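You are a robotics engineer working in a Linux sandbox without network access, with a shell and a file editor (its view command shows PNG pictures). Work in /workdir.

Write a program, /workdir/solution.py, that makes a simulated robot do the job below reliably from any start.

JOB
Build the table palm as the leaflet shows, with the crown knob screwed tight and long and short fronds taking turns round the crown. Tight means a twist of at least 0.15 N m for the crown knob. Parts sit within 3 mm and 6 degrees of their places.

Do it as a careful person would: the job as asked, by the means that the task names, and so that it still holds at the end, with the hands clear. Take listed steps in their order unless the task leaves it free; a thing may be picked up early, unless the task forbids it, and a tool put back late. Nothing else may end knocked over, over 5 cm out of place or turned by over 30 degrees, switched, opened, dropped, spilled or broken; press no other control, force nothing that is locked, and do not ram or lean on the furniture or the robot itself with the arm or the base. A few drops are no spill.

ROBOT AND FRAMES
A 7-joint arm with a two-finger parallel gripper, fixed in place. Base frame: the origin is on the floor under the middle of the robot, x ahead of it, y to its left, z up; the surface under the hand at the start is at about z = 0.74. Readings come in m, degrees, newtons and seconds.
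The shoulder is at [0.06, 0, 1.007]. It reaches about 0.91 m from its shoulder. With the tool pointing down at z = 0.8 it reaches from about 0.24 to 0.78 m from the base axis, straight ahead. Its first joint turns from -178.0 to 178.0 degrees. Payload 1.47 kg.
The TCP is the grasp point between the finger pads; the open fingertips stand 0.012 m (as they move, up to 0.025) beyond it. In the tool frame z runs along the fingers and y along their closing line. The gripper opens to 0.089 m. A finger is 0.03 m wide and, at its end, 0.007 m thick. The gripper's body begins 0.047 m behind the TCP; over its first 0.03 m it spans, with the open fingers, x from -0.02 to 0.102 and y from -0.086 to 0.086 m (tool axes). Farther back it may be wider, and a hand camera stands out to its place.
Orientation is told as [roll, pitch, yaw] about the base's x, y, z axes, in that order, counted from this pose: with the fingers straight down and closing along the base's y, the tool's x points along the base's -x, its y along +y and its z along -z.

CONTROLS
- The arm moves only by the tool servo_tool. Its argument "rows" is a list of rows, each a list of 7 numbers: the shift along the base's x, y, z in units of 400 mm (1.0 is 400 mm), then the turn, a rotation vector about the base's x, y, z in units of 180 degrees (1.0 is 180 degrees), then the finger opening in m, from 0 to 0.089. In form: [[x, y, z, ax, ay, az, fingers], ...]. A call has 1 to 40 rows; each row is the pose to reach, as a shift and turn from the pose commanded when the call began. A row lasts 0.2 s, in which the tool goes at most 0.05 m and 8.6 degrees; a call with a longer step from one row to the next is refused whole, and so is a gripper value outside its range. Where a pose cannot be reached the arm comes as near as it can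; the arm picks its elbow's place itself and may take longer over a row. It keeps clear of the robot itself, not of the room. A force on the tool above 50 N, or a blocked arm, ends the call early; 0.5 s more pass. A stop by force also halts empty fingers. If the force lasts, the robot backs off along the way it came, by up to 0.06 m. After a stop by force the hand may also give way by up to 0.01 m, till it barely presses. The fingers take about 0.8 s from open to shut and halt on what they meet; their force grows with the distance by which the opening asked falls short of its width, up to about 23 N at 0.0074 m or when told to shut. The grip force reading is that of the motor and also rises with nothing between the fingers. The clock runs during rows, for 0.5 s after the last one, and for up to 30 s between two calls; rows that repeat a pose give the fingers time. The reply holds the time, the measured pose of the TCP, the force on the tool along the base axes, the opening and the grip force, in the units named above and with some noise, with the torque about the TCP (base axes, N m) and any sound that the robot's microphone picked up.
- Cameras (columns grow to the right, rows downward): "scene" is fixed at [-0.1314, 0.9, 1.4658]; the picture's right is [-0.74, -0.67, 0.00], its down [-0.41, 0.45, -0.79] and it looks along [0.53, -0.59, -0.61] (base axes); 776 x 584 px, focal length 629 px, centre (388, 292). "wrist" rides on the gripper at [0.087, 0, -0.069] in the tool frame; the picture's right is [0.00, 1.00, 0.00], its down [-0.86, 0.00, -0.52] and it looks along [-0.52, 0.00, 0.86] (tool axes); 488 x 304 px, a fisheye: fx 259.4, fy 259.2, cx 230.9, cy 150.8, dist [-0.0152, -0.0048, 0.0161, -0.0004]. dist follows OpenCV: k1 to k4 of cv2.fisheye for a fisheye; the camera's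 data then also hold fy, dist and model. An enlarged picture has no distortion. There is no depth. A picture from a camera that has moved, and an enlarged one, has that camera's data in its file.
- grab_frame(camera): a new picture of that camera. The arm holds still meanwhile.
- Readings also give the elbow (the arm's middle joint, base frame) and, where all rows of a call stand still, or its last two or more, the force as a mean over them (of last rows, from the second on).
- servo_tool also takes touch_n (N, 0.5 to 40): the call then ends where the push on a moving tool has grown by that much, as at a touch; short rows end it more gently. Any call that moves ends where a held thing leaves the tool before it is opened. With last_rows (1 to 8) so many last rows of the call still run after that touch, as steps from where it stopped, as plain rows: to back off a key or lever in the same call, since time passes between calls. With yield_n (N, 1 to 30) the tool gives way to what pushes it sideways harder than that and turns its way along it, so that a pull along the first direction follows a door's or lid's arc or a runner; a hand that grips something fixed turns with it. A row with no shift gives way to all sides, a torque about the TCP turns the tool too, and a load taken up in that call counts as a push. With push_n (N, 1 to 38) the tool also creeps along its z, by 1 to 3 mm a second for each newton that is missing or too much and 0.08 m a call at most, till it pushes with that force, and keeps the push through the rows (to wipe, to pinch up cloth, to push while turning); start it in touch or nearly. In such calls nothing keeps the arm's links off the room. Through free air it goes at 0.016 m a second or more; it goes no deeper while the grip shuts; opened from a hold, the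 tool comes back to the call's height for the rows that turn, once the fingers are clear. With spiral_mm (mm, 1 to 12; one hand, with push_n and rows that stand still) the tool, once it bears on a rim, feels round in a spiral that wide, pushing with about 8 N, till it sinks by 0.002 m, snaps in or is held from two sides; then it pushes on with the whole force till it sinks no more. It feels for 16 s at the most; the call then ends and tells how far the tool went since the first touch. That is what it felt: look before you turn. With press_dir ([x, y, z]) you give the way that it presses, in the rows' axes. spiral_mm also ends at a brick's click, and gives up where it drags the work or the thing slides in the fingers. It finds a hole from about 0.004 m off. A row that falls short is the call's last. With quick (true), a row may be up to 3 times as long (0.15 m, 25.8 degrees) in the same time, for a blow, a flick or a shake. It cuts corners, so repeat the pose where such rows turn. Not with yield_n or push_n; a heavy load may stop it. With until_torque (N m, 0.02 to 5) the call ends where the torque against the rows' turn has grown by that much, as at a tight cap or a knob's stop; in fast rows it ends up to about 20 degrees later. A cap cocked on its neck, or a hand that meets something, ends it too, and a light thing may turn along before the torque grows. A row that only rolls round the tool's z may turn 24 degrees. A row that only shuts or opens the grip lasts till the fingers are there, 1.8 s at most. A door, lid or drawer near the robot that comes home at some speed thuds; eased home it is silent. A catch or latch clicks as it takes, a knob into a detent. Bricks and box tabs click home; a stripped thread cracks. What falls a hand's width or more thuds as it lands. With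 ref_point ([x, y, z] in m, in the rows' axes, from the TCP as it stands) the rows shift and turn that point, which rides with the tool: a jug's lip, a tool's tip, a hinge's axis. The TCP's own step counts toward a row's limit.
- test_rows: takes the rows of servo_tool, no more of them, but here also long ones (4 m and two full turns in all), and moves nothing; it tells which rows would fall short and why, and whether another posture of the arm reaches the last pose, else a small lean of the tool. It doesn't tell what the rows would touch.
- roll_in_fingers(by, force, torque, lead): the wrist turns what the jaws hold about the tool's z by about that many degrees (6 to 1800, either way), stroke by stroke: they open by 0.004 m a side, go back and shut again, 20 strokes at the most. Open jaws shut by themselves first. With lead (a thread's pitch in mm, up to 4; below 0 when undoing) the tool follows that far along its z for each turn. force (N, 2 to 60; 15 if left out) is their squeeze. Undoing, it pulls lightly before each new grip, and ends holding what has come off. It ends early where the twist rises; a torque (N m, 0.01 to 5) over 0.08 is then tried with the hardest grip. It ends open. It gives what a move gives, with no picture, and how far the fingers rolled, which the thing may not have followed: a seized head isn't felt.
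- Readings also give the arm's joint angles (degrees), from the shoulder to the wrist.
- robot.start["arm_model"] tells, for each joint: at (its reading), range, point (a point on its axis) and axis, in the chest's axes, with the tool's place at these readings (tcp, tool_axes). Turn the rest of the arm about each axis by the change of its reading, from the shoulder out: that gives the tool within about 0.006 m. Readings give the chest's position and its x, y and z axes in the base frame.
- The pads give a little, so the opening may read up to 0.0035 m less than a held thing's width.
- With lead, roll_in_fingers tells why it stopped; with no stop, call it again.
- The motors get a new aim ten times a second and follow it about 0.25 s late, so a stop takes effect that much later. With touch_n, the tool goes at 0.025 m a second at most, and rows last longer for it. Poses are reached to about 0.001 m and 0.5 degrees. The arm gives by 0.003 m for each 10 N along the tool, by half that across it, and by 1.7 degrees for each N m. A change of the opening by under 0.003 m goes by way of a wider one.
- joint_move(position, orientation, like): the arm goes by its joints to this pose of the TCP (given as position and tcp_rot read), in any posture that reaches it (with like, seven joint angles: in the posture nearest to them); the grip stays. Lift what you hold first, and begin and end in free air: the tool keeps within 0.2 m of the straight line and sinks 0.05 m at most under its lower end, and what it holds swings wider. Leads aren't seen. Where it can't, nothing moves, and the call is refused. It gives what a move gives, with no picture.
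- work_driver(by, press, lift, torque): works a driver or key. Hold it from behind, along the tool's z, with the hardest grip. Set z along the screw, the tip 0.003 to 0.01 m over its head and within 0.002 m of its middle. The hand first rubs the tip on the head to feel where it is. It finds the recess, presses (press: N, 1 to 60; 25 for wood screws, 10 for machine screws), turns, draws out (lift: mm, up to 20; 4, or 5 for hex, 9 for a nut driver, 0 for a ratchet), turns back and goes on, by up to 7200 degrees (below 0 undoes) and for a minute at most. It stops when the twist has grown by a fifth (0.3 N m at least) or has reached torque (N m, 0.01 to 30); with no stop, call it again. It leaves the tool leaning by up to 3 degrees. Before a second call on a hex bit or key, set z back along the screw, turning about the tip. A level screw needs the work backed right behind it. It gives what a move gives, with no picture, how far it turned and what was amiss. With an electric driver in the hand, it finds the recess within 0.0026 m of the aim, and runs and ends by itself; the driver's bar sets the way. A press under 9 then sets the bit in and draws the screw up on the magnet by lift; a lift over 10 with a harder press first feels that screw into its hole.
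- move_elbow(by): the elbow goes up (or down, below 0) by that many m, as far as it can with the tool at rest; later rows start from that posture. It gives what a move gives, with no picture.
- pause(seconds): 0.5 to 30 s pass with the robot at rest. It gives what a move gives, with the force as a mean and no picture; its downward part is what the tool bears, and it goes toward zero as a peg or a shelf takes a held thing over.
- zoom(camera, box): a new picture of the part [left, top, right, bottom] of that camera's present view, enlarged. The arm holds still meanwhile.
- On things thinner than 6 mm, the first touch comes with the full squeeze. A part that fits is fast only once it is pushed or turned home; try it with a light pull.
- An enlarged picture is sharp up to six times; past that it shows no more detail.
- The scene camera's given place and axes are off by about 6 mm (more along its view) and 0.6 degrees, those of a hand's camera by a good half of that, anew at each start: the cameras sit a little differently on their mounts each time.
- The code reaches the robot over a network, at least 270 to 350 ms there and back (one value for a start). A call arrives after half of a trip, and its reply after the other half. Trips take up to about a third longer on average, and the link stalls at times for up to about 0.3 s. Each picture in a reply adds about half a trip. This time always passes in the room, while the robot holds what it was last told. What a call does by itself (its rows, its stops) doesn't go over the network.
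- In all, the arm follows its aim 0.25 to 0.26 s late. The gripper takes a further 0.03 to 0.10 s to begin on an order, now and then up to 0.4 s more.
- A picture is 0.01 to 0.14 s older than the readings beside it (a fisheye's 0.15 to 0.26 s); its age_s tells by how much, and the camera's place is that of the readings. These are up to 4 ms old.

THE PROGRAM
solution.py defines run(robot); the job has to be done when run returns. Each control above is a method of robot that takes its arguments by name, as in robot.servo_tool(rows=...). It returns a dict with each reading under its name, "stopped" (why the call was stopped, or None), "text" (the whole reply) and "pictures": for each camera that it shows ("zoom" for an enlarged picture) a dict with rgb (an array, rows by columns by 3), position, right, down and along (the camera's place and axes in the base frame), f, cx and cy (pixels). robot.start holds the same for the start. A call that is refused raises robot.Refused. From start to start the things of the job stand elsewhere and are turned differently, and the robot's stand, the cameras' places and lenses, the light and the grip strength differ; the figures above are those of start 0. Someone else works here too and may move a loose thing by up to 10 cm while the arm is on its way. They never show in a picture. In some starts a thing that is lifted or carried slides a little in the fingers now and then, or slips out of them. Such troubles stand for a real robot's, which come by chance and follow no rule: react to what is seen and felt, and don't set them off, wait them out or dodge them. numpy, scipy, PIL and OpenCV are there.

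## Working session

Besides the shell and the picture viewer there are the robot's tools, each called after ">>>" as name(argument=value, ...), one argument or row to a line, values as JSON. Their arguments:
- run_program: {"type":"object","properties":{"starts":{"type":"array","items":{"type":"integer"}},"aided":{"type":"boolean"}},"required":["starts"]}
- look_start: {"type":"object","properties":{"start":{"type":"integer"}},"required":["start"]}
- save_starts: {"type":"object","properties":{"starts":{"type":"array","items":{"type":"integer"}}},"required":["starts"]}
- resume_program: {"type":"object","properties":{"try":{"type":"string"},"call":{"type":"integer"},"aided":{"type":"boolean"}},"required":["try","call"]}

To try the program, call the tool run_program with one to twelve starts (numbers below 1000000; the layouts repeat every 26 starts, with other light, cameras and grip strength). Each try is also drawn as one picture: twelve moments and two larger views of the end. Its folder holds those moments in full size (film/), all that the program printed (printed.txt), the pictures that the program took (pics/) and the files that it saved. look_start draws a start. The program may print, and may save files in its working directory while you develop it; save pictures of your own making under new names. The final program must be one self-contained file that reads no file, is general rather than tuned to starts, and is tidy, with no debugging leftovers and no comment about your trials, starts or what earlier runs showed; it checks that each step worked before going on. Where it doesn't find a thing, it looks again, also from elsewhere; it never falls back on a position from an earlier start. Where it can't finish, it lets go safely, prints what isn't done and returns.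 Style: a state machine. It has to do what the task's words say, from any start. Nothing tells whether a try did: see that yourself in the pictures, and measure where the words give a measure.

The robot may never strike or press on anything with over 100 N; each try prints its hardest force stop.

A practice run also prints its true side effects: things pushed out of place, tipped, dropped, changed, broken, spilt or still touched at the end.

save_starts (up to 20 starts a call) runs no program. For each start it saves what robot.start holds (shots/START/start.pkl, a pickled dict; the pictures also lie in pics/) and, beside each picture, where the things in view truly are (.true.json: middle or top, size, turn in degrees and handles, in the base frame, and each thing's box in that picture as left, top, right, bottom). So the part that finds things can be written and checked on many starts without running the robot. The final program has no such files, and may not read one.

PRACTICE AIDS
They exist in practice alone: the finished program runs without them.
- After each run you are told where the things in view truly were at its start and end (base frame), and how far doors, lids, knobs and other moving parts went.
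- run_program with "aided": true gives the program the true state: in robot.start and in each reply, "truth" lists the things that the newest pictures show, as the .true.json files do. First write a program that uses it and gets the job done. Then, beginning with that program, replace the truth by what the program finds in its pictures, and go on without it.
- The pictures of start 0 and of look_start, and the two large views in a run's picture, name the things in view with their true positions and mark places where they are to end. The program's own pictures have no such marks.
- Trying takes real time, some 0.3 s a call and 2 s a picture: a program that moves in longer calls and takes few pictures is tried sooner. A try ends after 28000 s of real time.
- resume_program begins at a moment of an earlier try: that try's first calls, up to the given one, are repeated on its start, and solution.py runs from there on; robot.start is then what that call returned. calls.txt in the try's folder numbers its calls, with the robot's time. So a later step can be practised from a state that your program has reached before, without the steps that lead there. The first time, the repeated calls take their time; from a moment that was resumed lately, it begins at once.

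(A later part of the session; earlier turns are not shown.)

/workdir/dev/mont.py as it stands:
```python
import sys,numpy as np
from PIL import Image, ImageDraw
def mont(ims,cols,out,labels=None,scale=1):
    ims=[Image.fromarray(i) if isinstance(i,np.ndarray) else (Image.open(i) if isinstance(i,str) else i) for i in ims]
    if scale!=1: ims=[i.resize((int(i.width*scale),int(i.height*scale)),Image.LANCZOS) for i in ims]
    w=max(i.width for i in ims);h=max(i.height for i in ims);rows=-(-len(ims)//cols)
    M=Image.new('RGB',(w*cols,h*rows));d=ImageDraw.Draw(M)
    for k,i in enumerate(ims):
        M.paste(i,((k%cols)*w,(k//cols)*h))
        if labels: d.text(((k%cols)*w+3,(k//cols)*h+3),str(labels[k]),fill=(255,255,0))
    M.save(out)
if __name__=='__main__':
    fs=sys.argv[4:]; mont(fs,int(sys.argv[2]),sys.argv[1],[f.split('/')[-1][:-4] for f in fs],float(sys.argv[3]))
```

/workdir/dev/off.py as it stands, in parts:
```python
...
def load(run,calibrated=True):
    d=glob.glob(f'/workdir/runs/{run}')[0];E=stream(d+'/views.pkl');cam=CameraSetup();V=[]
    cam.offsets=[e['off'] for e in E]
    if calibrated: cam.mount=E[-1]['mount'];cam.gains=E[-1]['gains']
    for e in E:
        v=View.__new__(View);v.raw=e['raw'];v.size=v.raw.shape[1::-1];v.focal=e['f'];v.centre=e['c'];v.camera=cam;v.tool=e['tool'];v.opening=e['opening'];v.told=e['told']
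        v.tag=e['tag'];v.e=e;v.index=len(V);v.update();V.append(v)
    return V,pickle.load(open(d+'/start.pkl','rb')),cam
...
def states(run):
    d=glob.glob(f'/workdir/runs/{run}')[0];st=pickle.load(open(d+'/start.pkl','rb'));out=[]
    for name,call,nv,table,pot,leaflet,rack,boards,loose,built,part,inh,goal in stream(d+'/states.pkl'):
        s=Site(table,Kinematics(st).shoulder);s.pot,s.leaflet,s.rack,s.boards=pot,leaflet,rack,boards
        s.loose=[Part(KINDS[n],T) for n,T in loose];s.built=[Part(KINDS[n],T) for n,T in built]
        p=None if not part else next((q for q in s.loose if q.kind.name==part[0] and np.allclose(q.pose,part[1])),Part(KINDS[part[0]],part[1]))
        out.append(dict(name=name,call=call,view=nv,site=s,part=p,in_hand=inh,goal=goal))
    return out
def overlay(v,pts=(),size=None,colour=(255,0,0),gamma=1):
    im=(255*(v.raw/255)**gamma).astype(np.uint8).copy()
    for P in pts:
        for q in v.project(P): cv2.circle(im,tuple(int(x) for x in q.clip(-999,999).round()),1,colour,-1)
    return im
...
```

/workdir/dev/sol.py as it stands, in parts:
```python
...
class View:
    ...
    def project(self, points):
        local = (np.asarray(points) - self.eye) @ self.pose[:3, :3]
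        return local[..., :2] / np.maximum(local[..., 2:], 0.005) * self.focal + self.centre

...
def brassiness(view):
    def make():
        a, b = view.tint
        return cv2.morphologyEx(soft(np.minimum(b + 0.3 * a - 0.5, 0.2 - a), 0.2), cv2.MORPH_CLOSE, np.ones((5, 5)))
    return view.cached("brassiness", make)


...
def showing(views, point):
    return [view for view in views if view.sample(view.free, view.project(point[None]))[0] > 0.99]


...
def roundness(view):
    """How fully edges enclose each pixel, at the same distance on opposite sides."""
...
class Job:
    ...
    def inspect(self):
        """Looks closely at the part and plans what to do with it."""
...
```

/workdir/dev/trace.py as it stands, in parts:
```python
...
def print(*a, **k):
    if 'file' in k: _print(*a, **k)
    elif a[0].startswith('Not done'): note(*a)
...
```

```bash
cd /workdir; cat src/i_job.py | head -330
```

```text
# ---------------------------------------------------------------- the job

class Job:
    """The state machine. Each state is a method that returns the next one, or None at the end."""
    STEPS = TRUNK + [KNOB] + [LONG] * 4 + [SHORT] * 4
    TIGHT = 0.25
    PATIENCE = 12

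    def __init__(self, robot):
        self.arm = Arm(robot)
        self.site = Site(TABLE_HEIGHT, self.arm.joints_model.shoulder)
        self.calibrated, self.must_look = False, True
        self.views, self.failed_holds, self.passed_over, self.empty_places = [], [], [], []
        self.part = self.plan = self.deliver = self.in_hand = self.origin = self.doubted = None
        self.surveys = self.setbacks = 0

    def run(self):
        state = self.survey
        while state is not None:
            try:
                state = state()
            except Trouble as trouble:
                print(f"{state.__name__}: {trouble}")
                self.setbacks += 1
                self.must_look |= isinstance(trouble, Lost)
                if state in (self.give_up, self.finish):
                    return
                state = self.recover

    # ---- getting to know the table

    def survey(self):
        """Takes pictures of the whole table, from other places each time."""
        arm, site = self.arm, self.site
        base, offset = site.shoulder * [1, 1, 0] + site.table * Z, (0, 9, -9)[self.surveys % 3]
        stops = [(75, 0.36, 0.42), (44, 0.36, 0.42), (11, 0.36, 0.42), (-22, 0.36, 0.455), (-55, 0.36, 0.455)]
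        stops += [(azimuth, 0.66, 0.58) for azimuth in (-45, -23, -1, 21, 43, 65)]
        if arm.tool[1, 3] < 0:
            stops = stops[4::-1] + stops[:4:-1]
        self.surveys += 1
        self.views, obstacles = [], site.obstacles()
        arm.grip(WIDE_OPEN)
        for azimuth, seen, eye in stops:
            out = heading(azimuth + offset)
            tool = arm.eye_pose(base + seen * out, base + (eye + 0.003 * abs(offset)) * out + 0.47 * Z, azimuth + offset, 24)
            if arm.travel(tool, obstacles):
                self.views.append(arm.shoot(base + seen * out, 0.27))
        self.update_views()
        pot = find_pot(self.views, site.table + POT_HEIGHT)
        if pot is None:
            raise Lost("the pot is not in sight")
        if not self.calibrated:
            site.pot = pot
            return self.calibrate
        site.move_pot(pot)
        pot = fit_pot(self.views, pot, 0.002, site.covers()[1:])
        if pot is not None:
            site.move_pot(pot)
        return self.map_table

    def update_views(self):
        for view in self.views:
            view.update()

    def calibrate(self):
        """Looks at the gravel from all round, to learn how the camera sits and how high the table is."""
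        arm, site = self.arm, self.site
        centre = site.pot[:3, 3]
        balance(arm.camera, self.views, centre)
        self.update_views()
        site.leaflet = find_leaflet(self.views, site.table)
        outward, obstacles, views = azimuth_of(centre - site.shoulder), site.obstacles(), []
        for side, around, slant, distance, bearing in (
                (0, 0, 14, 0.34, 17), (0, 80, 35, 0.34, 17), (90, 90, 28, 0.34, 28), (90, 180, 25, 0.5, 17),
                (0, 180, 18, 0.42, 22), (-90, 180, 25, 0.5, 17), (-90, -90, 28, 0.34, 28), (0, -80, 35, 0.34, 17)):
            tools = (arm.eye_pose(centre, centre + far * heading(outward + around, 90 - share * slant), outward + side, bearing)
                     for share, far in ((1, distance), (0.6, distance), (0.6, 0.36), (0.2, 0.38)))
            if any(arm.clearance(obstacles, tool) > 0.01 and arm.travel(tool, obstacles) for tool in tools):
                views.append(arm.shoot(centre, 0.09))
        for view in views:
            view.update()
        gravel = calibrate(arm.camera, views, centre)
        if gravel is None:
            raise Lost("the pictures of the gravel do not agree")
        site.pot[2, 3], site.table = gravel, gravel - POT_HEIGHT
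        balance(arm.camera, views, centre)
        for view in views:
            view.update()
        pot = find_pot(views, gravel, centre - 0.15, centre + 0.15)
        pot = None if pot is None else fit_pot(views, pot)
        if pot is None:
            raise Lost("the pot's rim is not in sight")
        site.pot, self.calibrated = pot, True
        self.update_views()
        return self.map_table

    def map_table(self):
        """Finds the boards and the loose parts in the survey's pictures."""
        site, views = self.site, self.views
        site.loose, site.boards = [], []
        leaflet, rack = find_leaflet(views, site.table), find_board(views, site.table, RACK_BOARD)
        site.leaflet = site.leaflet if leaflet is None else leaflet
        if rack is not None:
            site.set_rack(rack)
        boards = [(site.rack, RACK_BOARD), (find_board(views, site.table, PARTS_BOARD), PARTS_BOARD)]
        site.boards = [(T, size) for T, size in boards if T is not None]
        gravel = site.pot[:3, 3]
        grounds = [(WORK_AREA, site.table, False), ((gravel - 0.09, gravel + 0.09), gravel[2], True)]
        for area, ground, in_pot in grounds * any(self.missing(kind) for kind in ROUNDS):
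            site.loose += find_rounds(views, site, Field(*area, 0.002), ground, site.covers()[in_pot:] + site.holder_bodies())
        for area, ground, in_pot in grounds:
            site.loose += find_fronds(views, site, Field(*area, 0.004), ground, site.covers()[in_pot:])
        if rack is not None:
            site.set_rack(site.rack)
        if self.doubted is not None and self.missing(self.doubted.kind) <= sum(
                part.kind is self.doubted.kind and part.is_sure for part in site.loose):
            site.built.remove(self.doubted)
        self.doubted = None
        site.loose = [part for part in site.loose if part.is_sure or self.missing(part.kind) > sum(
            other.kind is part.kind and self.trust(other) > self.trust(part) for other in site.loose)]
        self.passed_over, self.must_look = [], False
        return self.measure_crown if any(part.kind is KNOB for part in site.built) else self.choose

    def missing(self, kind):
        """How many parts of this kind are not known to be built in."""
        return self.STEPS.count(kind) - sum(part.kind is kind and part is not self.doubted for part in self.site.built)

    def is_due(self, part):
        return part.kind is self.STEPS[len(self.site.built)]

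    def trust(self, part):
        """Less for a part at a place where a close look has shown none before."""
        return part.quality - sum(np.linalg.norm(part.middle - place) < 0.03 for place in self.empty_places)

    def measure_crown(self):
        """Finds how the crown stands and is turned, once the knob holds it."""
        arm, site = self.arm, self.site
        crown, obstacles, views = site.crown(), site.obstacles(), []
        for _ in range(3):
            views.append(arm.look(apply(crown.pose, CROWN.height * Z), 0.05, obstacles, 0.24, 14, views))
        site.move_crown(guess_crown(views, self.views, site))
        T = fit_crown(views, site)
        if T is None:
            raise Lost("the crown's slots are not in sight")
        site.move_crown(T)
        return self.look_ahead

    def look_ahead(self):
        """Marks the fronds that the growing palm would leave the hand no room for."""
        site = self.site
        for part in site.loose:
            part.cornered = (isinstance(part.kind, Frond) and site.from_palm(part.middle) < 0.15
                             and not Planner(self.arm, site.grown(part), part).can_pick())
        return self.choose

    # ---- picking a part up

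    def choose(self):
        """Takes the next step of the leaflet and a part for it: one that would get cornered, else the handiest."""
        site = self.site
        if len(site.built) == len(self.STEPS):
            return self.finish
        kind = self.STEPS[len(site.built)]
        parts = [part for part in site.loose if self.passed_over.count(part) < 2]
        parts = [part for part in parts if part.cornered] or [part for part in parts if part.kind is kind] or [
            part for part in parts if {part.kind, kind} <= set(ROUNDS) and part.kind.tints is kind.tints and not part.inspected]
        if not parts:
            raise Lost(f"no {kind.name} is in sight and in reach")
        self.part = min(parts, key=lambda part: np.linalg.norm(part.middle - self.arm.tool[:3, 3]) - 3 * part.pose[2, 2]
                        - (site.holder_of(part) is not None) + 10 * self.passed_over.count(part) - 7 * min(self.trust(part), 0.9))
        return self.inspect

    def inspect(self):
        """Looks closely at the part and plans what to do with it."""
        arm, site, part = self.arm, self.site, self.part
        obstacles, self.views = site.obstacles(), []
        for _ in range(2):
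            self.views.append(arm.look(part.middle, self.span(part), obstacles, 0.28, 25, self.views))
        self.empty_places.append(part.middle)
        if isinstance(part.kind, Round):
            found = identify(self.views, site, part.middle, 0.012, site.covers(part), range(15, 180, 15))
            if found is None:
                raise Lost(f"the {part.kind.name} is not where it was")
            part.kind, part.pose, part.inspected = found.kind, found.pose, True
        self.refine(self.views)
        self.empty_places.pop()
        if not (self.is_due(part) or part.cornered):
            return self.choose
        for plan, self.deliver in self.ways(Planner(arm, site, part, self.failed_holds)):
            self.plan = plan()
            if self.plan is not None:
                return self.inspect_holder if self.deliver == self.park else self.pick
        self.passed_over.append(part)
        return self.choose

    def ways(self, planner):
        """What can be done with the part, the most direct first: how to plan it and the state that does it.

        A part that only needs more room waits till the others of its kind have had their turn.
        """
        part, arm, site = self.part, self.arm, self.site
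        detours = [] if part.moved else [(planner.to_move, self.set_down)]
        if isinstance(part.kind, Round):
            way = (planner.to_screw, self.screw) if part.kind is KNOB else (planner.to_thread, self.thread)
            turning = Planner(arm, site, part, self.failed_holds, holds=turning_holds(part.kind)).to_stand, self.set_down
            way, detours = (way, detours + [turning]) if part.tilt < 30 else (turning, [])
        else:
            twisting = Planner(arm, site, part, self.failed_holds, levelling(part))
            detours += [(twisting.to_park, self.park), (twisting.to_move, self.set_down)]
            if part.pose[2, 2] < -0.3:
                way = planner.to_turn_over, self.turn_over
            elif abs(part.pose[2, 1]) > 0.7 or not self.is_due(part):
                way = planner.to_park, self.park
            else:
                way, detours = (planner.to_plant, self.plant), [(planner.to_park, self.park)] + detours
        waits = part not in self.passed_over and not part.cornered and sum(other.kind is part.kind for other in site.loose) > 1
        return [way] if waits else [way] + detours

    def inspect_holder(self):
        """Finds the holder that the frond is to stand in, as the rack is light and may have shifted."""
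        arm, site, views = self.arm, self.site, []
        holder = site.holder_of(Part(self.part.kind, self.plan.goal))
        for _ in range(2):
            views.append(arm.look(holder[:3, 3], 0.04, site.obstacles(), 0.24, 16, views))
        found = fit_holder(views, holder, site)
        if found is None:
            raise Lost("the holder is not where it was")
        site.move_rack(found[:3, 3] - holder[:3, 3])
        self.plan.goal = shifted(self.plan.goal, found[:3, 3] - holder[:3, 3])
        return self.pick

    @staticmethod
    def span(part):
        return part.kind.reach + 0.022

    def refine(self, views):
        found = refit(views, self.part, self.site)
        if found is None:
            raise Lost(f"the {self.part.kind.name} is not where it was")
        self.part.pose = found.pose

    def pick(self):
        """Checks once more that the part is still there, and grips it."""
        arm, site, part, plan, hold = self.arm, self.site, self.part, self.plan, self.plan.hold
        grasp = plan.twist @ hold.grasp
        self.failed_holds.append(part.pose @ grasp)
        arm.opening = plan.opening
        if not arm.travel(backed(part.pose @ grasp, Planner.APPROACH), site.obstacles()):
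            raise Trouble(f"there is no way to the {part.kind.name}")
        view = arm.shoot(part.middle, self.span(part))
        if not still_there(view, part, site):
            raise Lost(f"the {part.kind.name} has been moved")
        self.refine(self.views + [view])
        tool = part.pose @ grasp
        arm.line(backed(tool, 0.04))
        if arm.line(tool, step=0.005, touch_n=4) and gap(arm.tool, tool)[0] > 0.002:
            arm.line(backed(tool, Planner.APPROACH))
            raise Trouble(f"the fingers met something before the {part.kind.name}")
        arm.settle(tool)
        self.in_hand = inverse(arm.tool) @ part.pose @ plan.twist
        self.in_hand[1, 3] = inverse(hold.grasp)[1, 3]
        arm.grip(0.0)
        if not -0.004 < arm.width - hold.width < 0.007 or arm.width < 0.004:
            arm.grip(plan.opening)
            arm.line(backed(tool, Planner.APPROACH))
            raise Lost(f"the fingers have no proper hold of the {part.kind.name}")
        site.loose.remove(part)
        part.cornered = False
        arm.load, self.origin = apply(self.in_hand, part.kind.cloud), part.pose
        return self.lift

    def lift(self):
        """Lifts the part. A frond in a holder is set straight first, and put back if the rack comes along."""
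        arm, part = self.arm, self.part
        stands = isinstance(part.kind, Frond) and (part.tilt < 9 or self.site.holder_of(part) is not None)
        if stands:
            held = arm.tool @ self.in_hand
            arm.line(self.tool_for(upright(held, apply(held, -Frond.TAB / 2 * Z) + Frond.TAB / 2 * Z)))
        else:
            arm.line(shifted(arm.aim, 0.004 * Z + Planner(arm, self.site, part).way_up(arm.tool, arm.width)), step=0.008)
        low = arm.aim.copy()
        arm.line(shifted(low, 0.024 * Z), step=0.006)
        if stands and arm.weight() > 0.7:
            arm.line(low, step=0.004)
            self.let_go(RELEASE, -Planner.APPROACH * low[:3, 2])
            raise Lost("the frond sticks in its holder")
        arm.line(shifted(arm.aim, 0.025 * Z))
        if isinstance(part.kind, Frond) and arm.width > self.plan.hold.width + 0.0014 and self.deliver != self.set_down:
            raise Trouble(f"the {part.kind.name} has rolled between the fingers")
        return self.deliver

    # ---- carrying and letting go

    def tool_for(self, goal):
        return goal @ inverse(self.in_hand)

    def carry(self, *goals):
        """Carries the load to the first of these poses that the arm finds a way to."""
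        obstacles = self.site.obstacles()
        if not any(self.arm.travel(self.tool_for(goal), obstacles) for goal in goals):
            raise Trouble(f"there is no way to where the {self.part.kind.name} is to go")

    def carry_low(self):
        """Brings the load near to the pot before it is raised, so that it has not far to fall."""
        arm, site = self.arm, self.site
        away, obstacles = (arm.aim[:3, 3] - site.pot[:3, 3]) * [1, 1, 0], site.obstacles()
        for distance, rise in itertools.product(np.arange(0.16, np.linalg.norm(away) - 0.05, 0.02), (0, 0.02)):
            tool = pose(self.tool_for(self.plan.goal)[:3, :3], arm.aim[:3, 3] - away + distance * unit(away) + rise * Z)
            points = apply(tool, arm.outline())
            if ((points[:, 2] > site.canopy(points)).all() and arm.joints_model.is_easy(tool)
                    and all(arm.clearance(obstacles, shifted(tool, height * Z)) > 0.02 for height in (0, 0.08, 0.16))):
                arm.travel(tool, obstacles)
                return

    def load_bodies(self):
        return self.part.kind.bodies(self.arm.tool @ self.in_hand)

    def check_load(self):
        """Looks how the part really sits in the fingers."""
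        arm = self.arm
        held = Part(self.part.kind, arm.tool @ self.in_hand)
        view = arm.shoot(held.middle, self.span(held))
        self.in_hand = inverse(arm.tool) @ fit_in_hand(view, held, self.site)
        arm.load = apply(self.in_hand, held.kind.cloud)

    def check_pot(self):
        """Makes sure that the pot still stands where it did, and takes its place afresh."""
        arm, site = self.arm, self.site
```

```bash
cd /workdir; cat src/i_job.py | tail -n +331
```

```text
        view = arm.shoot(site.pot[:3, 3], 0.09)
        pot = fit_pot([view], site.pot, covers=self.load_bodies() + site.covers()[1:])
        if pot is None:
            raise Lost("the pot is not where it was")
        site.move_pot(pot)

    def press_down(self, tool, touch):
        """Lowers the load towards this pose of the tool till it bears on something."""
        arm = self.arm
        for _ in range(6):
            height = arm.tool[2, 3]
            if not arm.line(tool, step=0.004, touch_n=touch) or height - arm.tool[2, 3] < 0.001:
                break

    def lower_onto(self, goal, depth, entered, touch, play):
        """Lowers the load from the goal by the depth, trying where the opening most likely is. Returns how far it went.

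        It has entered where it goes deeper than was to be expected of a miss, or than it did elsewhere.
        play tells how far off it may be and still enter; a push from the side tells which way it is off.
        """
        arm, start, tries = self.arm, self.tool_for(goal), []
        offsets = 0.0003 * grid(range(-25, 26), range(-25, 26), [0]).reshape(51, 51, 3)
        along_pads = offsets @ unit(np.cross(start[:3, 1], Z))
        belief = (1 + ((offsets ** 2).sum(2) - 0.6 * along_pads ** 2) / 0.0017 ** 2) ** -2.5

        def probe(offset):
            height = max(0.012, 0.004 - min(tries, default=[0])[0]) * Z
            if tries:
                arm.line(shifted(arm.aim, (start[2, 3] - arm.aim[2, 3]) * Z + height), step=0.008)
            arm.line(shifted(start, offset + height))
            arm.settle(shifted(start, offset + height))
            self.press_down(shifted(start, offset - depth * Z), touch)
            return start[2, 3] - arm.tool[2, 3]

        for count in range(18):
            offset = offsets.reshape(-1, 3)[cv2.GaussianBlur(belief, (0, 0), play / 0.0006).argmax()]
            tries.append((probe(offset), count, offset))
            *misses, deepest = sorted(tries)
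            if deepest[0] > np.clip(np.median([miss[0] for miss in misses] or [0]) + entered + 0.002, -0.005, entered):
                return deepest[0] if deepest[1] == count else probe(deepest[2])
            if count > 1 and deepest[0] < -0.011:
                break
            arm.command("pause", seconds=0.8)
            beside, push = offsets - (arm.tool[:3, 3] - start[:3, 3]) * [1, 1, 0], arm.force * [1, 1, 0]
            belief *= 1 - 0.95 * np.exp(-(np.linalg.norm(beside, axis=2) / play) ** 4)
            if np.linalg.norm(push) > 0.8:
                belief *= 1 + 5 * np.exp(-(np.linalg.norm(beside - 1.2 * play * unit(push), axis=2) / play) ** 2)
        arm.line(shifted(arm.aim, 0.03 * Z))
        raise Lost(f"the {self.part.kind.name} does not go in")

    def let_go(self, spare, away):
        """Opens the fingers and draws the hand away. The part keeps the pose in which it was held."""
        arm = self.arm
        self.part.pose, arm.load = arm.tool @ self.in_hand, None
        arm.grip(arm.width + spare)
        arm.line(shifted(arm.aim, 0.02 * unit(away)), step=0.01)
        arm.line(shifted(arm.aim, away - 0.02 * unit(away)))

    def build_in(self, T):
        """Counts the part as built in. Till it is seen there, it counts only if it is not found on the table."""
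        self.part.pose, self.doubted = T, self.part
        self.site.built.append(self.part)

    def confirm(self, seen):
        if not seen:
            raise Lost(f"the {self.part.kind.name} is not seen in its place")
        self.failed_holds, self.passed_over, self.setbacks, self.doubted = [], [], 0, None

    # ---- the steps of the leaflet

    def hold_over_rod(self):
        """Brings the part over the rod and returns the pose in which it stands upright on the rod's tip."""
        self.carry_low()
        self.carry(shifted(self.plan.goal, 0.025 * Z))
        self.check_pot()
        self.check_load()
        return upright(self.arm.tool @ self.in_hand, self.site.pot[:3, 3] + Site.ROD_LENGTH * Z)

    def thread(self):
        """Leads a part of the trunk down the rod, as far as the hand has room."""
        arm, site = self.arm, self.site
        goal, obstacles = self.hold_over_rod(), site.obstacles()
        depth = next((depth for depth in np.arange(goal[2, 3] - site.seat(), 0, -0.002)
                      if obstacles.hand(shifted(self.tool_for(goal), -depth * Z), arm.width) > 0.005), 0.03)
        self.lower_onto(goal, depth, Site.STUD_LENGTH + 0.006, touch=6, play=0.002)
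        self.let_go(0.014, (depth + 0.045) * Z)
        self.build_in(upright(self.part.pose, [*site.pot[:2, 3], site.seat()]))
        return self.check_trunk

    def check_trunk(self):
        """Sees that the part has come to rest on the one before."""
        arm, site, part = self.arm, self.site, self.part
        views, seen = [], False
        while not seen and len(views) < 3:
            views.append(arm.look(part.middle, 0.11, site.obstacles(), 0.28, 16, views))
            pot = fit_pot(views[-1:], site.pot, covers=site.covers()[1:])
            if pot is not None:
                site.move_pot(pot)
                seen = on_trunk(views[-1], part)
        self.confirm(seen)
        return self.choose

    def screw(self):
        """Sets the knob on the stud."""
        if self.lower_onto(self.hold_over_rod(), 0.014, 0.002, touch=3, play=0.0009) > 0.012:
            self.arm.line(shifted(self.arm.aim, 0.04 * Z))
            raise Lost("the knob has met no stud")
        self.part.pose, self.arm.load = self.arm.tool @ self.in_hand, None
        return self.tighten

    def tighten(self):
        arm, site = self.arm, self.site
        for _ in range(6):
            if "twist" in (arm.command("roll_in_fingers", by=900, force=20, torque=self.TIGHT, lead=1)["stopped"] or ""):
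                break
        else:
            raise Trouble("the knob does not come tight")
        arm.opening = arm.width
        arm.grip(KNOB.width + 0.02)
        arm.line(shifted(arm.aim, 0.07 * Z))
        self.build_in(pose(None, [*site.pot[:2, 3], site.seat()]))
        return self.check_knob

    def check_knob(self):
        """Sees that the knob has gone down onto the crown."""
        arm, site, knob = self.arm, self.site, self.part
        views = [arm.look(knob.middle, 0.04, site.obstacles(), 0.24, 50)]
        T, overlap, _ = fit_outline(views, KNOB, knob.pose, SHIFT, (0.002, 0.001, 0.0005), brassiness, (), np.array([3, 3, 0.02]))
        self.confirm(overlap > 0.7 and abs(T[2, 3] - knob.pose[2, 3]) < 0.0042)
        return self.measure_crown

    def push_home(self, goal, force):
        """Sets the tab of the frond in the hand into a slot. Where it binds, it may turn in the fingers."""
        arm = self.arm
        if self.site.obstacles().hand(self.tool_for(goal), arm.width + RELEASE) < -0.002:
            raise Trouble("the frond sits so in the fingers that they have no room")
        if self.lower_onto(shifted(goal, Frond.TAB * Z), Frond.TAB + 0.007, 0.005, touch=3, play=0.0012) > Frond.TAB + 0.005:
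            arm.line(shifted(arm.aim, 0.04 * Z))
            raise Lost("the tab has met no slot")
        beyond = shifted(arm.aim, (self.tool_for(goal)[2, 3] - arm.aim[2, 3] - 0.006) * Z)
        self.press_down(beyond, force)
        if arm.tool[2, 3] - self.tool_for(goal)[2, 3] > 0.003:
            arm.ease_grip()
            self.press_down(beyond, force / 2)
        if arm.tool[2, 3] - self.tool_for(goal)[2, 3] > 0.008:
            arm.grip(0.0)
            arm.line(shifted(arm.aim, 0.04 * Z), step=0.008)
            raise Lost("the tab sticks at the mouth of the slot")
        self.let_go(RELEASE, -Planner.APPROACH * arm.aim[:3, 2])

    def plant(self):
        """Pushes a frond into its slot in the crown, after a look from beside it that the palm is still there."""
        arm, site, goal = self.arm, self.site, self.plan.goal
        points = apply(self.tool_for(goal), arm.outline())
        above = (site.canopy(points) - points[:, 2]).max() + 0.005
        aside = goal[:3, 1] * np.sign(goal[:3, 1] @ (site.shoulder - goal[:3, 3]))
        inward = unit((site.shoulder - goal[:3, 3]) * [1, 1, 0])
        self.carry(*(shifted(goal, shift + height * Z) for height in (above, 0.075)
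                     for shift in (0.08 * aside, 0.05 * (aside + inward), 0.03 * aside, -0.06 * aside)))
        if not palm_still_there(arm.shoot(site.crown().middle, 0.09), site, self.load_bodies()):
            raise Lost("the palm is not where it was")
        self.carry(*(shifted(goal, height * Z) for height in (above, 0.075, 0.05)))
        self.check_load()
        self.push_home(goal, 10)
        self.build_in(goal @ Frond.SAG)
        return self.check_frond

    def check_frond(self):
        """Sees that the frond stands home in its slot, and takes it again if it stands there otherwise."""
        arm, site, frond = self.arm, self.site, self.part
        obstacles, views = site.obstacles(), []
        for _ in range(2):
            views.append(arm.look(apply(frond.pose, 0.03 * X), 0.1, obstacles, 0.26, 25, views))
        T = fit_crown(views, site)
        if T is not None:
            site.move_crown(T)
        found = fit_frond(views, frond, site, site.covers(frond), (0.003, 0.0015, 0.0007))
        distance, angle = gap(found.pose, frond.pose)
        if found.quality > 0.6 and (distance > 0.0023 or angle > 3.5):
            site.built.remove(frond)
            site.loose.append(found)
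            self.doubted = None
            raise Trouble(f"the {frond.kind.name} is not home in its slot")
        self.confirm(found.quality > 0.6)
        return self.choose

    # ---- bringing a part to where it can be used

    def leave_loose(self):
        """Counts the part among the loose ones again. Too many such detours end the job."""
        self.site.loose.append(self.part)
        self.setbacks += 1
        if self.setbacks > self.PATIENCE:
            return self.give_up
        return self.survey if self.must_look else self.inspect

    def park(self):
        """Stands a frond in an empty holder."""
        self.carry(shifted(self.plan.goal, 0.05 * Z))
        self.check_load()
        self.push_home(self.plan.goal, 5)
        self.part.pose = self.plan.goal
        return self.leave_loose

    def set_down(self):
        arm, tool = self.arm, self.tool_for(self.plan.goal)
        self.carry(shifted(self.plan.goal, 0.04 * Z))
        arm.line(shifted(tool, 0.012 * Z))
        self.press_down(shifted(tool, -(Planner.DROP + 0.004) * Z), touch=2)
        self.let_go(0.012, -Planner.APPROACH * arm.aim[:3, 2])
        self.part.moved = True
        return self.leave_loose

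    def turn_over(self):
        """Stands a frond on the tip of its blade and lets it swing in a light grip till it lies on its belly."""
        arm, kind, hold, goal = self.arm, self.part.kind, self.plan.hold, self.plan.goal
        self.carry(*(shifted(goal, height * Z) for height in (0.04, 0.06, 0.025)))
        arm.line(shifted(goal @ hold.grasp, 0.014 * Z))
        arm.ease_grip()
        self.press_down(shifted(goal @ hold.grasp, -0.003 * Z), touch=2)
        shares, higher = np.linspace(0, 1, 25), (arm.tool[2, 3] - (goal @ hold.grasp)[2, 3]) * Z
        path = laying_down(kind, hold, goal, shares, press=0.002)
        arm.follow([shifted(tool, (1 - share) * higher) for tool, share in zip(path, shares)])
        self.let_go(0.012, Planner.APPROACH * Z)
        self.part.pose = on_tip(kind, apply(goal, kind.tip) * [1, 1, 0] + apply(goal, kind.blade_cloud)[:, 2].min() * Z,
                                azimuth_of(goal[:3, 1]) - 90, kind.belly_pitch)
        return self.leave_loose

    # ---- when something has gone wrong, and the end

    def recover(self):
        """Puts back what the hand holds, or elsewhere if that has failed, then goes on from the survey or the next part."""
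        arm, site = self.arm, self.site
        self.must_look |= self.doubted is not None
        if self.setbacks > self.PATIENCE + (0 if arm.load is None else 2):
            return self.give_up
        if arm.load is None:
            return self.survey if self.must_look else self.choose
        part, origin, self.origin = self.part, self.origin, None
        part.pose = origin
        if origin is not None and site.holder_of(part) is not None:
            self.plan.goal = upright(origin, apply(origin, -Frond.TAB / 2 * Z) + Frond.TAB / 2 * Z)
            return self.park
        part.pose = arm.tool @ self.in_hand
        planner, picks = Planner(arm, site, part), [(0, self.plan.opening, self.plan.hold.as_held(self.in_hand))]
        was_low = origin is not None and origin[2, 3] < site.table + 0.1
        plan = None if was_low and planner.may_lie(origin) else planner.to_move(picks)
        if plan is None and not was_low:
            raise Trouble(f"there is no place for the {part.kind.name}")
        self.plan.goal = origin if plan is None else plan.goal
        return self.set_down

    def finish(self):
        """Takes the hand well clear of the palm."""
        arm, site = self.arm, self.site
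        side = azimuth_of(site.pot[:3, 3] - site.shoulder)
        side -= 45 * np.sign(side)
        arm.travel(pose(frame(-Z, heading(side)), site.shoulder * [1, 1, 0] + 0.38 * heading(side) + (site.table + 0.38) * Z),
                   site.obstacles())
        return None

    def give_up(self):
        left = self.STEPS[len(self.site.built):]
        print("Not done:", ", ".join(kind.name for kind in left))
        if self.arm.load is not None:
            self.press_down(shifted(self.arm.aim, (self.site.table - self.arm.aim[2, 3]) * Z), touch=3)
            self.let_go(0.012, 0.06 * Z)
        return None if self.site.pot is None else self.finish


def run(robot):
    Job(robot).run()
```

```bash
cd /workdir; cat src/b_view.py
```

```text
# ---------------------------------------------------------------- pictures

class CameraSetup:
    """How the wrist camera really sits on its mount, and the gains that take out its colour cast."""

    def __init__(self):
        self.mount = np.eye(4)
        self.gains = np.ones(3, np.float32)
        self.offsets = []

    def place(self, picture, tool):
        """The pose of an enlarged picture in the frame that the tool's readings are given in."""
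        self.offsets.append(np.array(picture["position"]) - apply(tool, CAMERA[:3, 3]))
        return pose(frame(np.array(picture["along"]), np.array(picture["right"])), picture["position"])


class View:
    """An undistorted picture with the pose of its camera and of the hand."""

    def __init__(self, picture, camera, tool, opening):
        self.raw = np.asarray(picture["rgb"])[..., :3]
        self.size = self.raw.shape[1::-1]
        self.focal = picture["f"]
        self.centre = np.array([picture["cx"], picture["cy"]]) - 0.5
        self.camera, self.tool, self.opening = camera, tool.copy(), opening
        self.told = camera.place(picture, tool)
        self.update()

    def update(self):
        """Takes on the camera's present calibration."""
        told = shifted(self.told, -np.median(self.camera.offsets, axis=0))
        body = pose(self.tool[:3, :3] @ CAMERA[:3, :3], told[:3, 3])
        self.pose = body @ self.camera.mount @ inverse(body) @ told
        self.eye = self.pose[:3, 3]
        self.cache = {}

    def cached(self, name, make):
        if name not in self.cache:
            self.cache[name] = make()
        return self.cache[name]

    def project(self, points):
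        local = (np.asarray(points) - self.eye) @ self.pose[:3, :3]
        return local[..., :2] / np.maximum(local[..., 2:], 0.005) * self.focal + self.centre

    def rays(self, pixels):
        flat = (np.asarray(pixels, float) - self.centre) / self.focal
        return unit(np.concatenate([flat, np.ones(flat.shape[:-1] + (1,))], -1) @ self.pose[:3, :3].T)

    def on_level(self, pixels, z):
        rays = self.rays(pixels)
        return self.eye + rays * (z - self.eye[2]) / np.minimum(rays[..., 2:], -1e-3)

    def plan(self, image, corner, step, size):
        """The image as it falls on a level plane: columns run along x from the corner, rows along y."""
        lens = np.array([[self.focal, 0, self.centre[0]], [0, self.focal, self.centre[1]], [0, 0, 1]])
        warp = lens @ self.pose[:3, :3].T @ np.column_stack([step * X, step * Y, np.array(corner) - self.eye])
        return cv2.warpPerspective(image, warp, tuple(size), flags=cv2.WARP_INVERSE_MAP | cv2.INTER_LINEAR)

    def sample(self, image, pixels):
        flat = np.float32(pixels).reshape(1, -1, 2)
        parts = [cv2.remap(image, flat[:, i:i + 30000], None, cv2.INTER_LINEAR)[0] for i in range(0, flat.shape[1], 30000)]
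        return np.concatenate(parts).reshape(np.shape(pixels)[:-1] + image.shape[2:])

    def draw(self, hulls, grow=0):
        """A mask of what these convex bodies cover."""
        mask = np.zeros(self.size[::-1], np.uint8)
        if len(hulls):
            points, ends = np.vstack(hulls), np.cumsum([0] + [len(hull) for hull in hulls])
            pixels = self.project(points).clip(-9999, 9999).round().astype(np.int32)
            ahead = np.maximum.reduceat((points - self.eye) @ self.pose[:3, 2], ends[:-1]) > 0.01
            for first, last in zip(ends[:-1][ahead], ends[1:][ahead]):
                cv2.fillConvexPoly(mask, cv2.convexHull(pixels[first:last]), 1)
        return cv2.dilate(mask, np.ones((2 * grow + 1,) * 2, np.uint8)) > 0

    @property
    def rgb(self):
        return cv2.GaussianBlur(self.raw.astype(np.float32), (0, 0), 0.6) * self.camera.gains

    @property
    def free(self):
        """1 where the hand is not in the way."""
        return self.cached("free", lambda: np.float32(~self.draw(apply(self.tool, hand_corners(self.opening)[:16]), 3)))

    @property
    def lit(self):
        """1 where the hand is not in the way and there is light enough to tell colours."""
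        return self.cached("lit", lambda: self.free * (self.rgb.max(2) > 20))

    @property
    def tint(self):
        """Green against red and green against blue, as logarithms."""
        def make():
            red, green, blue = cv2.split(np.log(self.rgb + 6))
            return green - red, green - blue
        return self.cached("tint", make)
```

```bash
cd /workdir; export OMP_NUM_THREADS=1; cat > /tmp/k137.py <<'E'
import sys;sys.path.insert(0,'/workdir/dev')
from off import *
V,st,cam=load('025_start137');print(len(V),cam.gains)
S=states('025_start137')
print([(s['name'],s['call'],s['view']) for s in S if s['name'] in('survey','map_table')])
ims=[]
for i in range(0,11):
    v=V[i]
    p=np.array([0.25,0.27,0.75])
    print(i,v.tag,v.project(p[None]).round(),v.size,showing([v],p)!=[])
    if showing([v],p): ims.append(overlay(v,[p[None]]))
m=mont(ims,3) if False else None
import inspect;print(inspect.getsource(mont))
pickle.dump(ims,open('/tmp/ims.pkl','wb'))
E
python /tmp/k137.py; grep -n "def balance" -A25 src/*.py
```

```text
163 [0.9535 1.     1.0693]
[('survey', 0, 0), ('map_table', 114, 19), ('survey', 279, 46), ('map_table', 324, 57), ('survey', 431, 75), ('map_table', 475, 86), ('survey', 475, 86), ('map_table', 520, 97), ('survey', 520, 97), ('map_table', 565, 108), ('survey', 565, 108), ('map_table', 610, 119), ('survey', 610, 119), ('map_table', 659, 130), ('survey', 659, 130), ('map_table', 704, 141), ('survey', 704, 141), ('map_table', 750, 152), ('survey', 750, 152), ('map_table', 796, 163)]
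0 survey [[333. 305.]] (488, 488) True
1 survey [[196. 294.]] (488, 488) True
2 survey [[ 73. 356.]] (488, 488) True
3 survey [[ 30. 455.]] (488, 488) False
4 survey [[ 56. 548.]] (488, 488) False
5 survey [[-33. 874.]] (488, 488) False
6 survey [[-29. 763.]] (488, 488) False
7 survey [[ 15. 657.]] (488, 488) False
8 survey [[ 92. 581.]] (488, 488) False
9 survey [[190. 539.]] (488, 488) False
10 survey [[293. 538.]] (488, 488) False
def mont(ims,cols,out,labels=None,scale=1):
    ims=[Image.fromarray(i) if isinstance(i,np.ndarray) else (Image.open(i) if isinstance(i,str) else i) for i in ims]
    if scale!=1: ims=[i.resize((int(i.width*scale),int(i.height*scale)),Image.LANCZOS) for i in ims]
    w=max(i.width for i in ims);h=max(i.height for i in ims);rows=-(-len(ims)//cols)
    M=Image.new('RGB',(w*cols,h*rows));d=ImageDraw.Draw(M)
    for k,i in enumerate(ims):
        M.paste(i,((k%cols)*w,(k//cols)*h))
        if labels: d.text(((k%cols)*w+3,(k//cols)*h+3),str(labels[k]),fill=(255,255,0))
    M.save(out)

src/d_find.py:37:def balance(camera, views, centre):
src/d_find.py-38-    """Sets the camera's gains so that the gravel shows its true colour."""
src/d_find.py-39-    gravel = np.vstack([circle(radius, count=200) for radius in (0.03, 0.04, 0.05)]) + centre
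src/d_find.py-40-    colours = [view.sample(np.float32(view.raw), view.project(gravel)).mean(0) for view in views
src/d_find.py-41-               if view.sample(view.free, view.project(gravel)).min() > 0.99 and fit_pot([view], pose(None, centre), 0.004) is not None]
src/d_find.py-42-    if colours:
src/d_find.py-43-        red, green, blue = np.median(colours, axis=0)
src/d_find.py-44-        camera.gains = np.float32([green / red, 1, green / blue] * np.exp(-np.insert(GRAVEL_TINT, 1, 0)))
src/d_find.py-45-
src/d_find.py-46-
src/d_find.py-47-def match_gravel(views, centre):
src/d_find.py-48-    """Follows patches of gravel through the views: rows of view number, patch number and pixel."""
src/d_find.py-49-    step, half, reach = 0.0003, 14, 45
src/d_find.py-50-    corner = centre - [250 * step, 250 * step, 0]
src/d_find.py-51-    plans = [view.plan(np.float32(view.raw[..., 1]), corner, step, (500, 500)) for view in views]
src/d_find.py-52-    spots = [(i, j) for i in range(70, 440, 30) for j in range(70, 440, 30) if 40 < np.hypot(i - 250, j - 250) < 185]
src/d_find.py-53-    rows = []
src/d_find.py-54-    for (k, plan), (n, (i, j)) in itertools.product(enumerate(plans), enumerate(spots)):
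src/d_find.py-55-        patch = plans[0][j - half:j + half + 1, i - half:i + half + 1]
src/d_find.py-56-        area = plan[j - half - reach:j + half + reach + 1, i - half - reach:i + half + reach + 1]
src/d_find.py-57-        score = cv2.matchTemplate(area, patch, cv2.TM_CCOEFF_NORMED)
src/d_find.py-58-        _, best, _, (a, b) = cv2.minMaxLoc(score)
src/d_find.py-59-        if best > 0.8 and 0 < min(a, b) and max(a, b) < 2 * reach:
src/d_find.py-60-            fine = [(before - after) / (2 * (before + after - 2 * best))
src/d_find.py-61-                    for before, after in (score[b, [a - 1, a + 1]], score[[b - 1, b + 1], a])]
src/d_find.py-62-            place = corner + step * np.r_[np.add([i + a - reach, j + b - reach], fine), 0]
```

```bash
cd /workdir; export OMP_NUM_THREADS=1; cat > /tmp/k137.py <<'E'
import sys;sys.path.insert(0,'/workdir/dev')
from off import *
V,st,cam=load('025_start137')
S=states('025_start137')
p=np.array([0.25,0.27,0.75])
ims=[]
for i in (75,76,77):
    v=V[i];ims.append(overlay(v,[p[None]]))
for i in (75,76,77):
    v=V[i];ims.append(np.dstack([np.uint8(255*roundness(v).clip(0,1)),np.uint8(255*brassiness(v)),np.zeros(v.size[::-1],np.uint8)]))
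mont(ims,3,'/tmp/a.png')
E
python /tmp/k137.py
```

```text
(no output)
```

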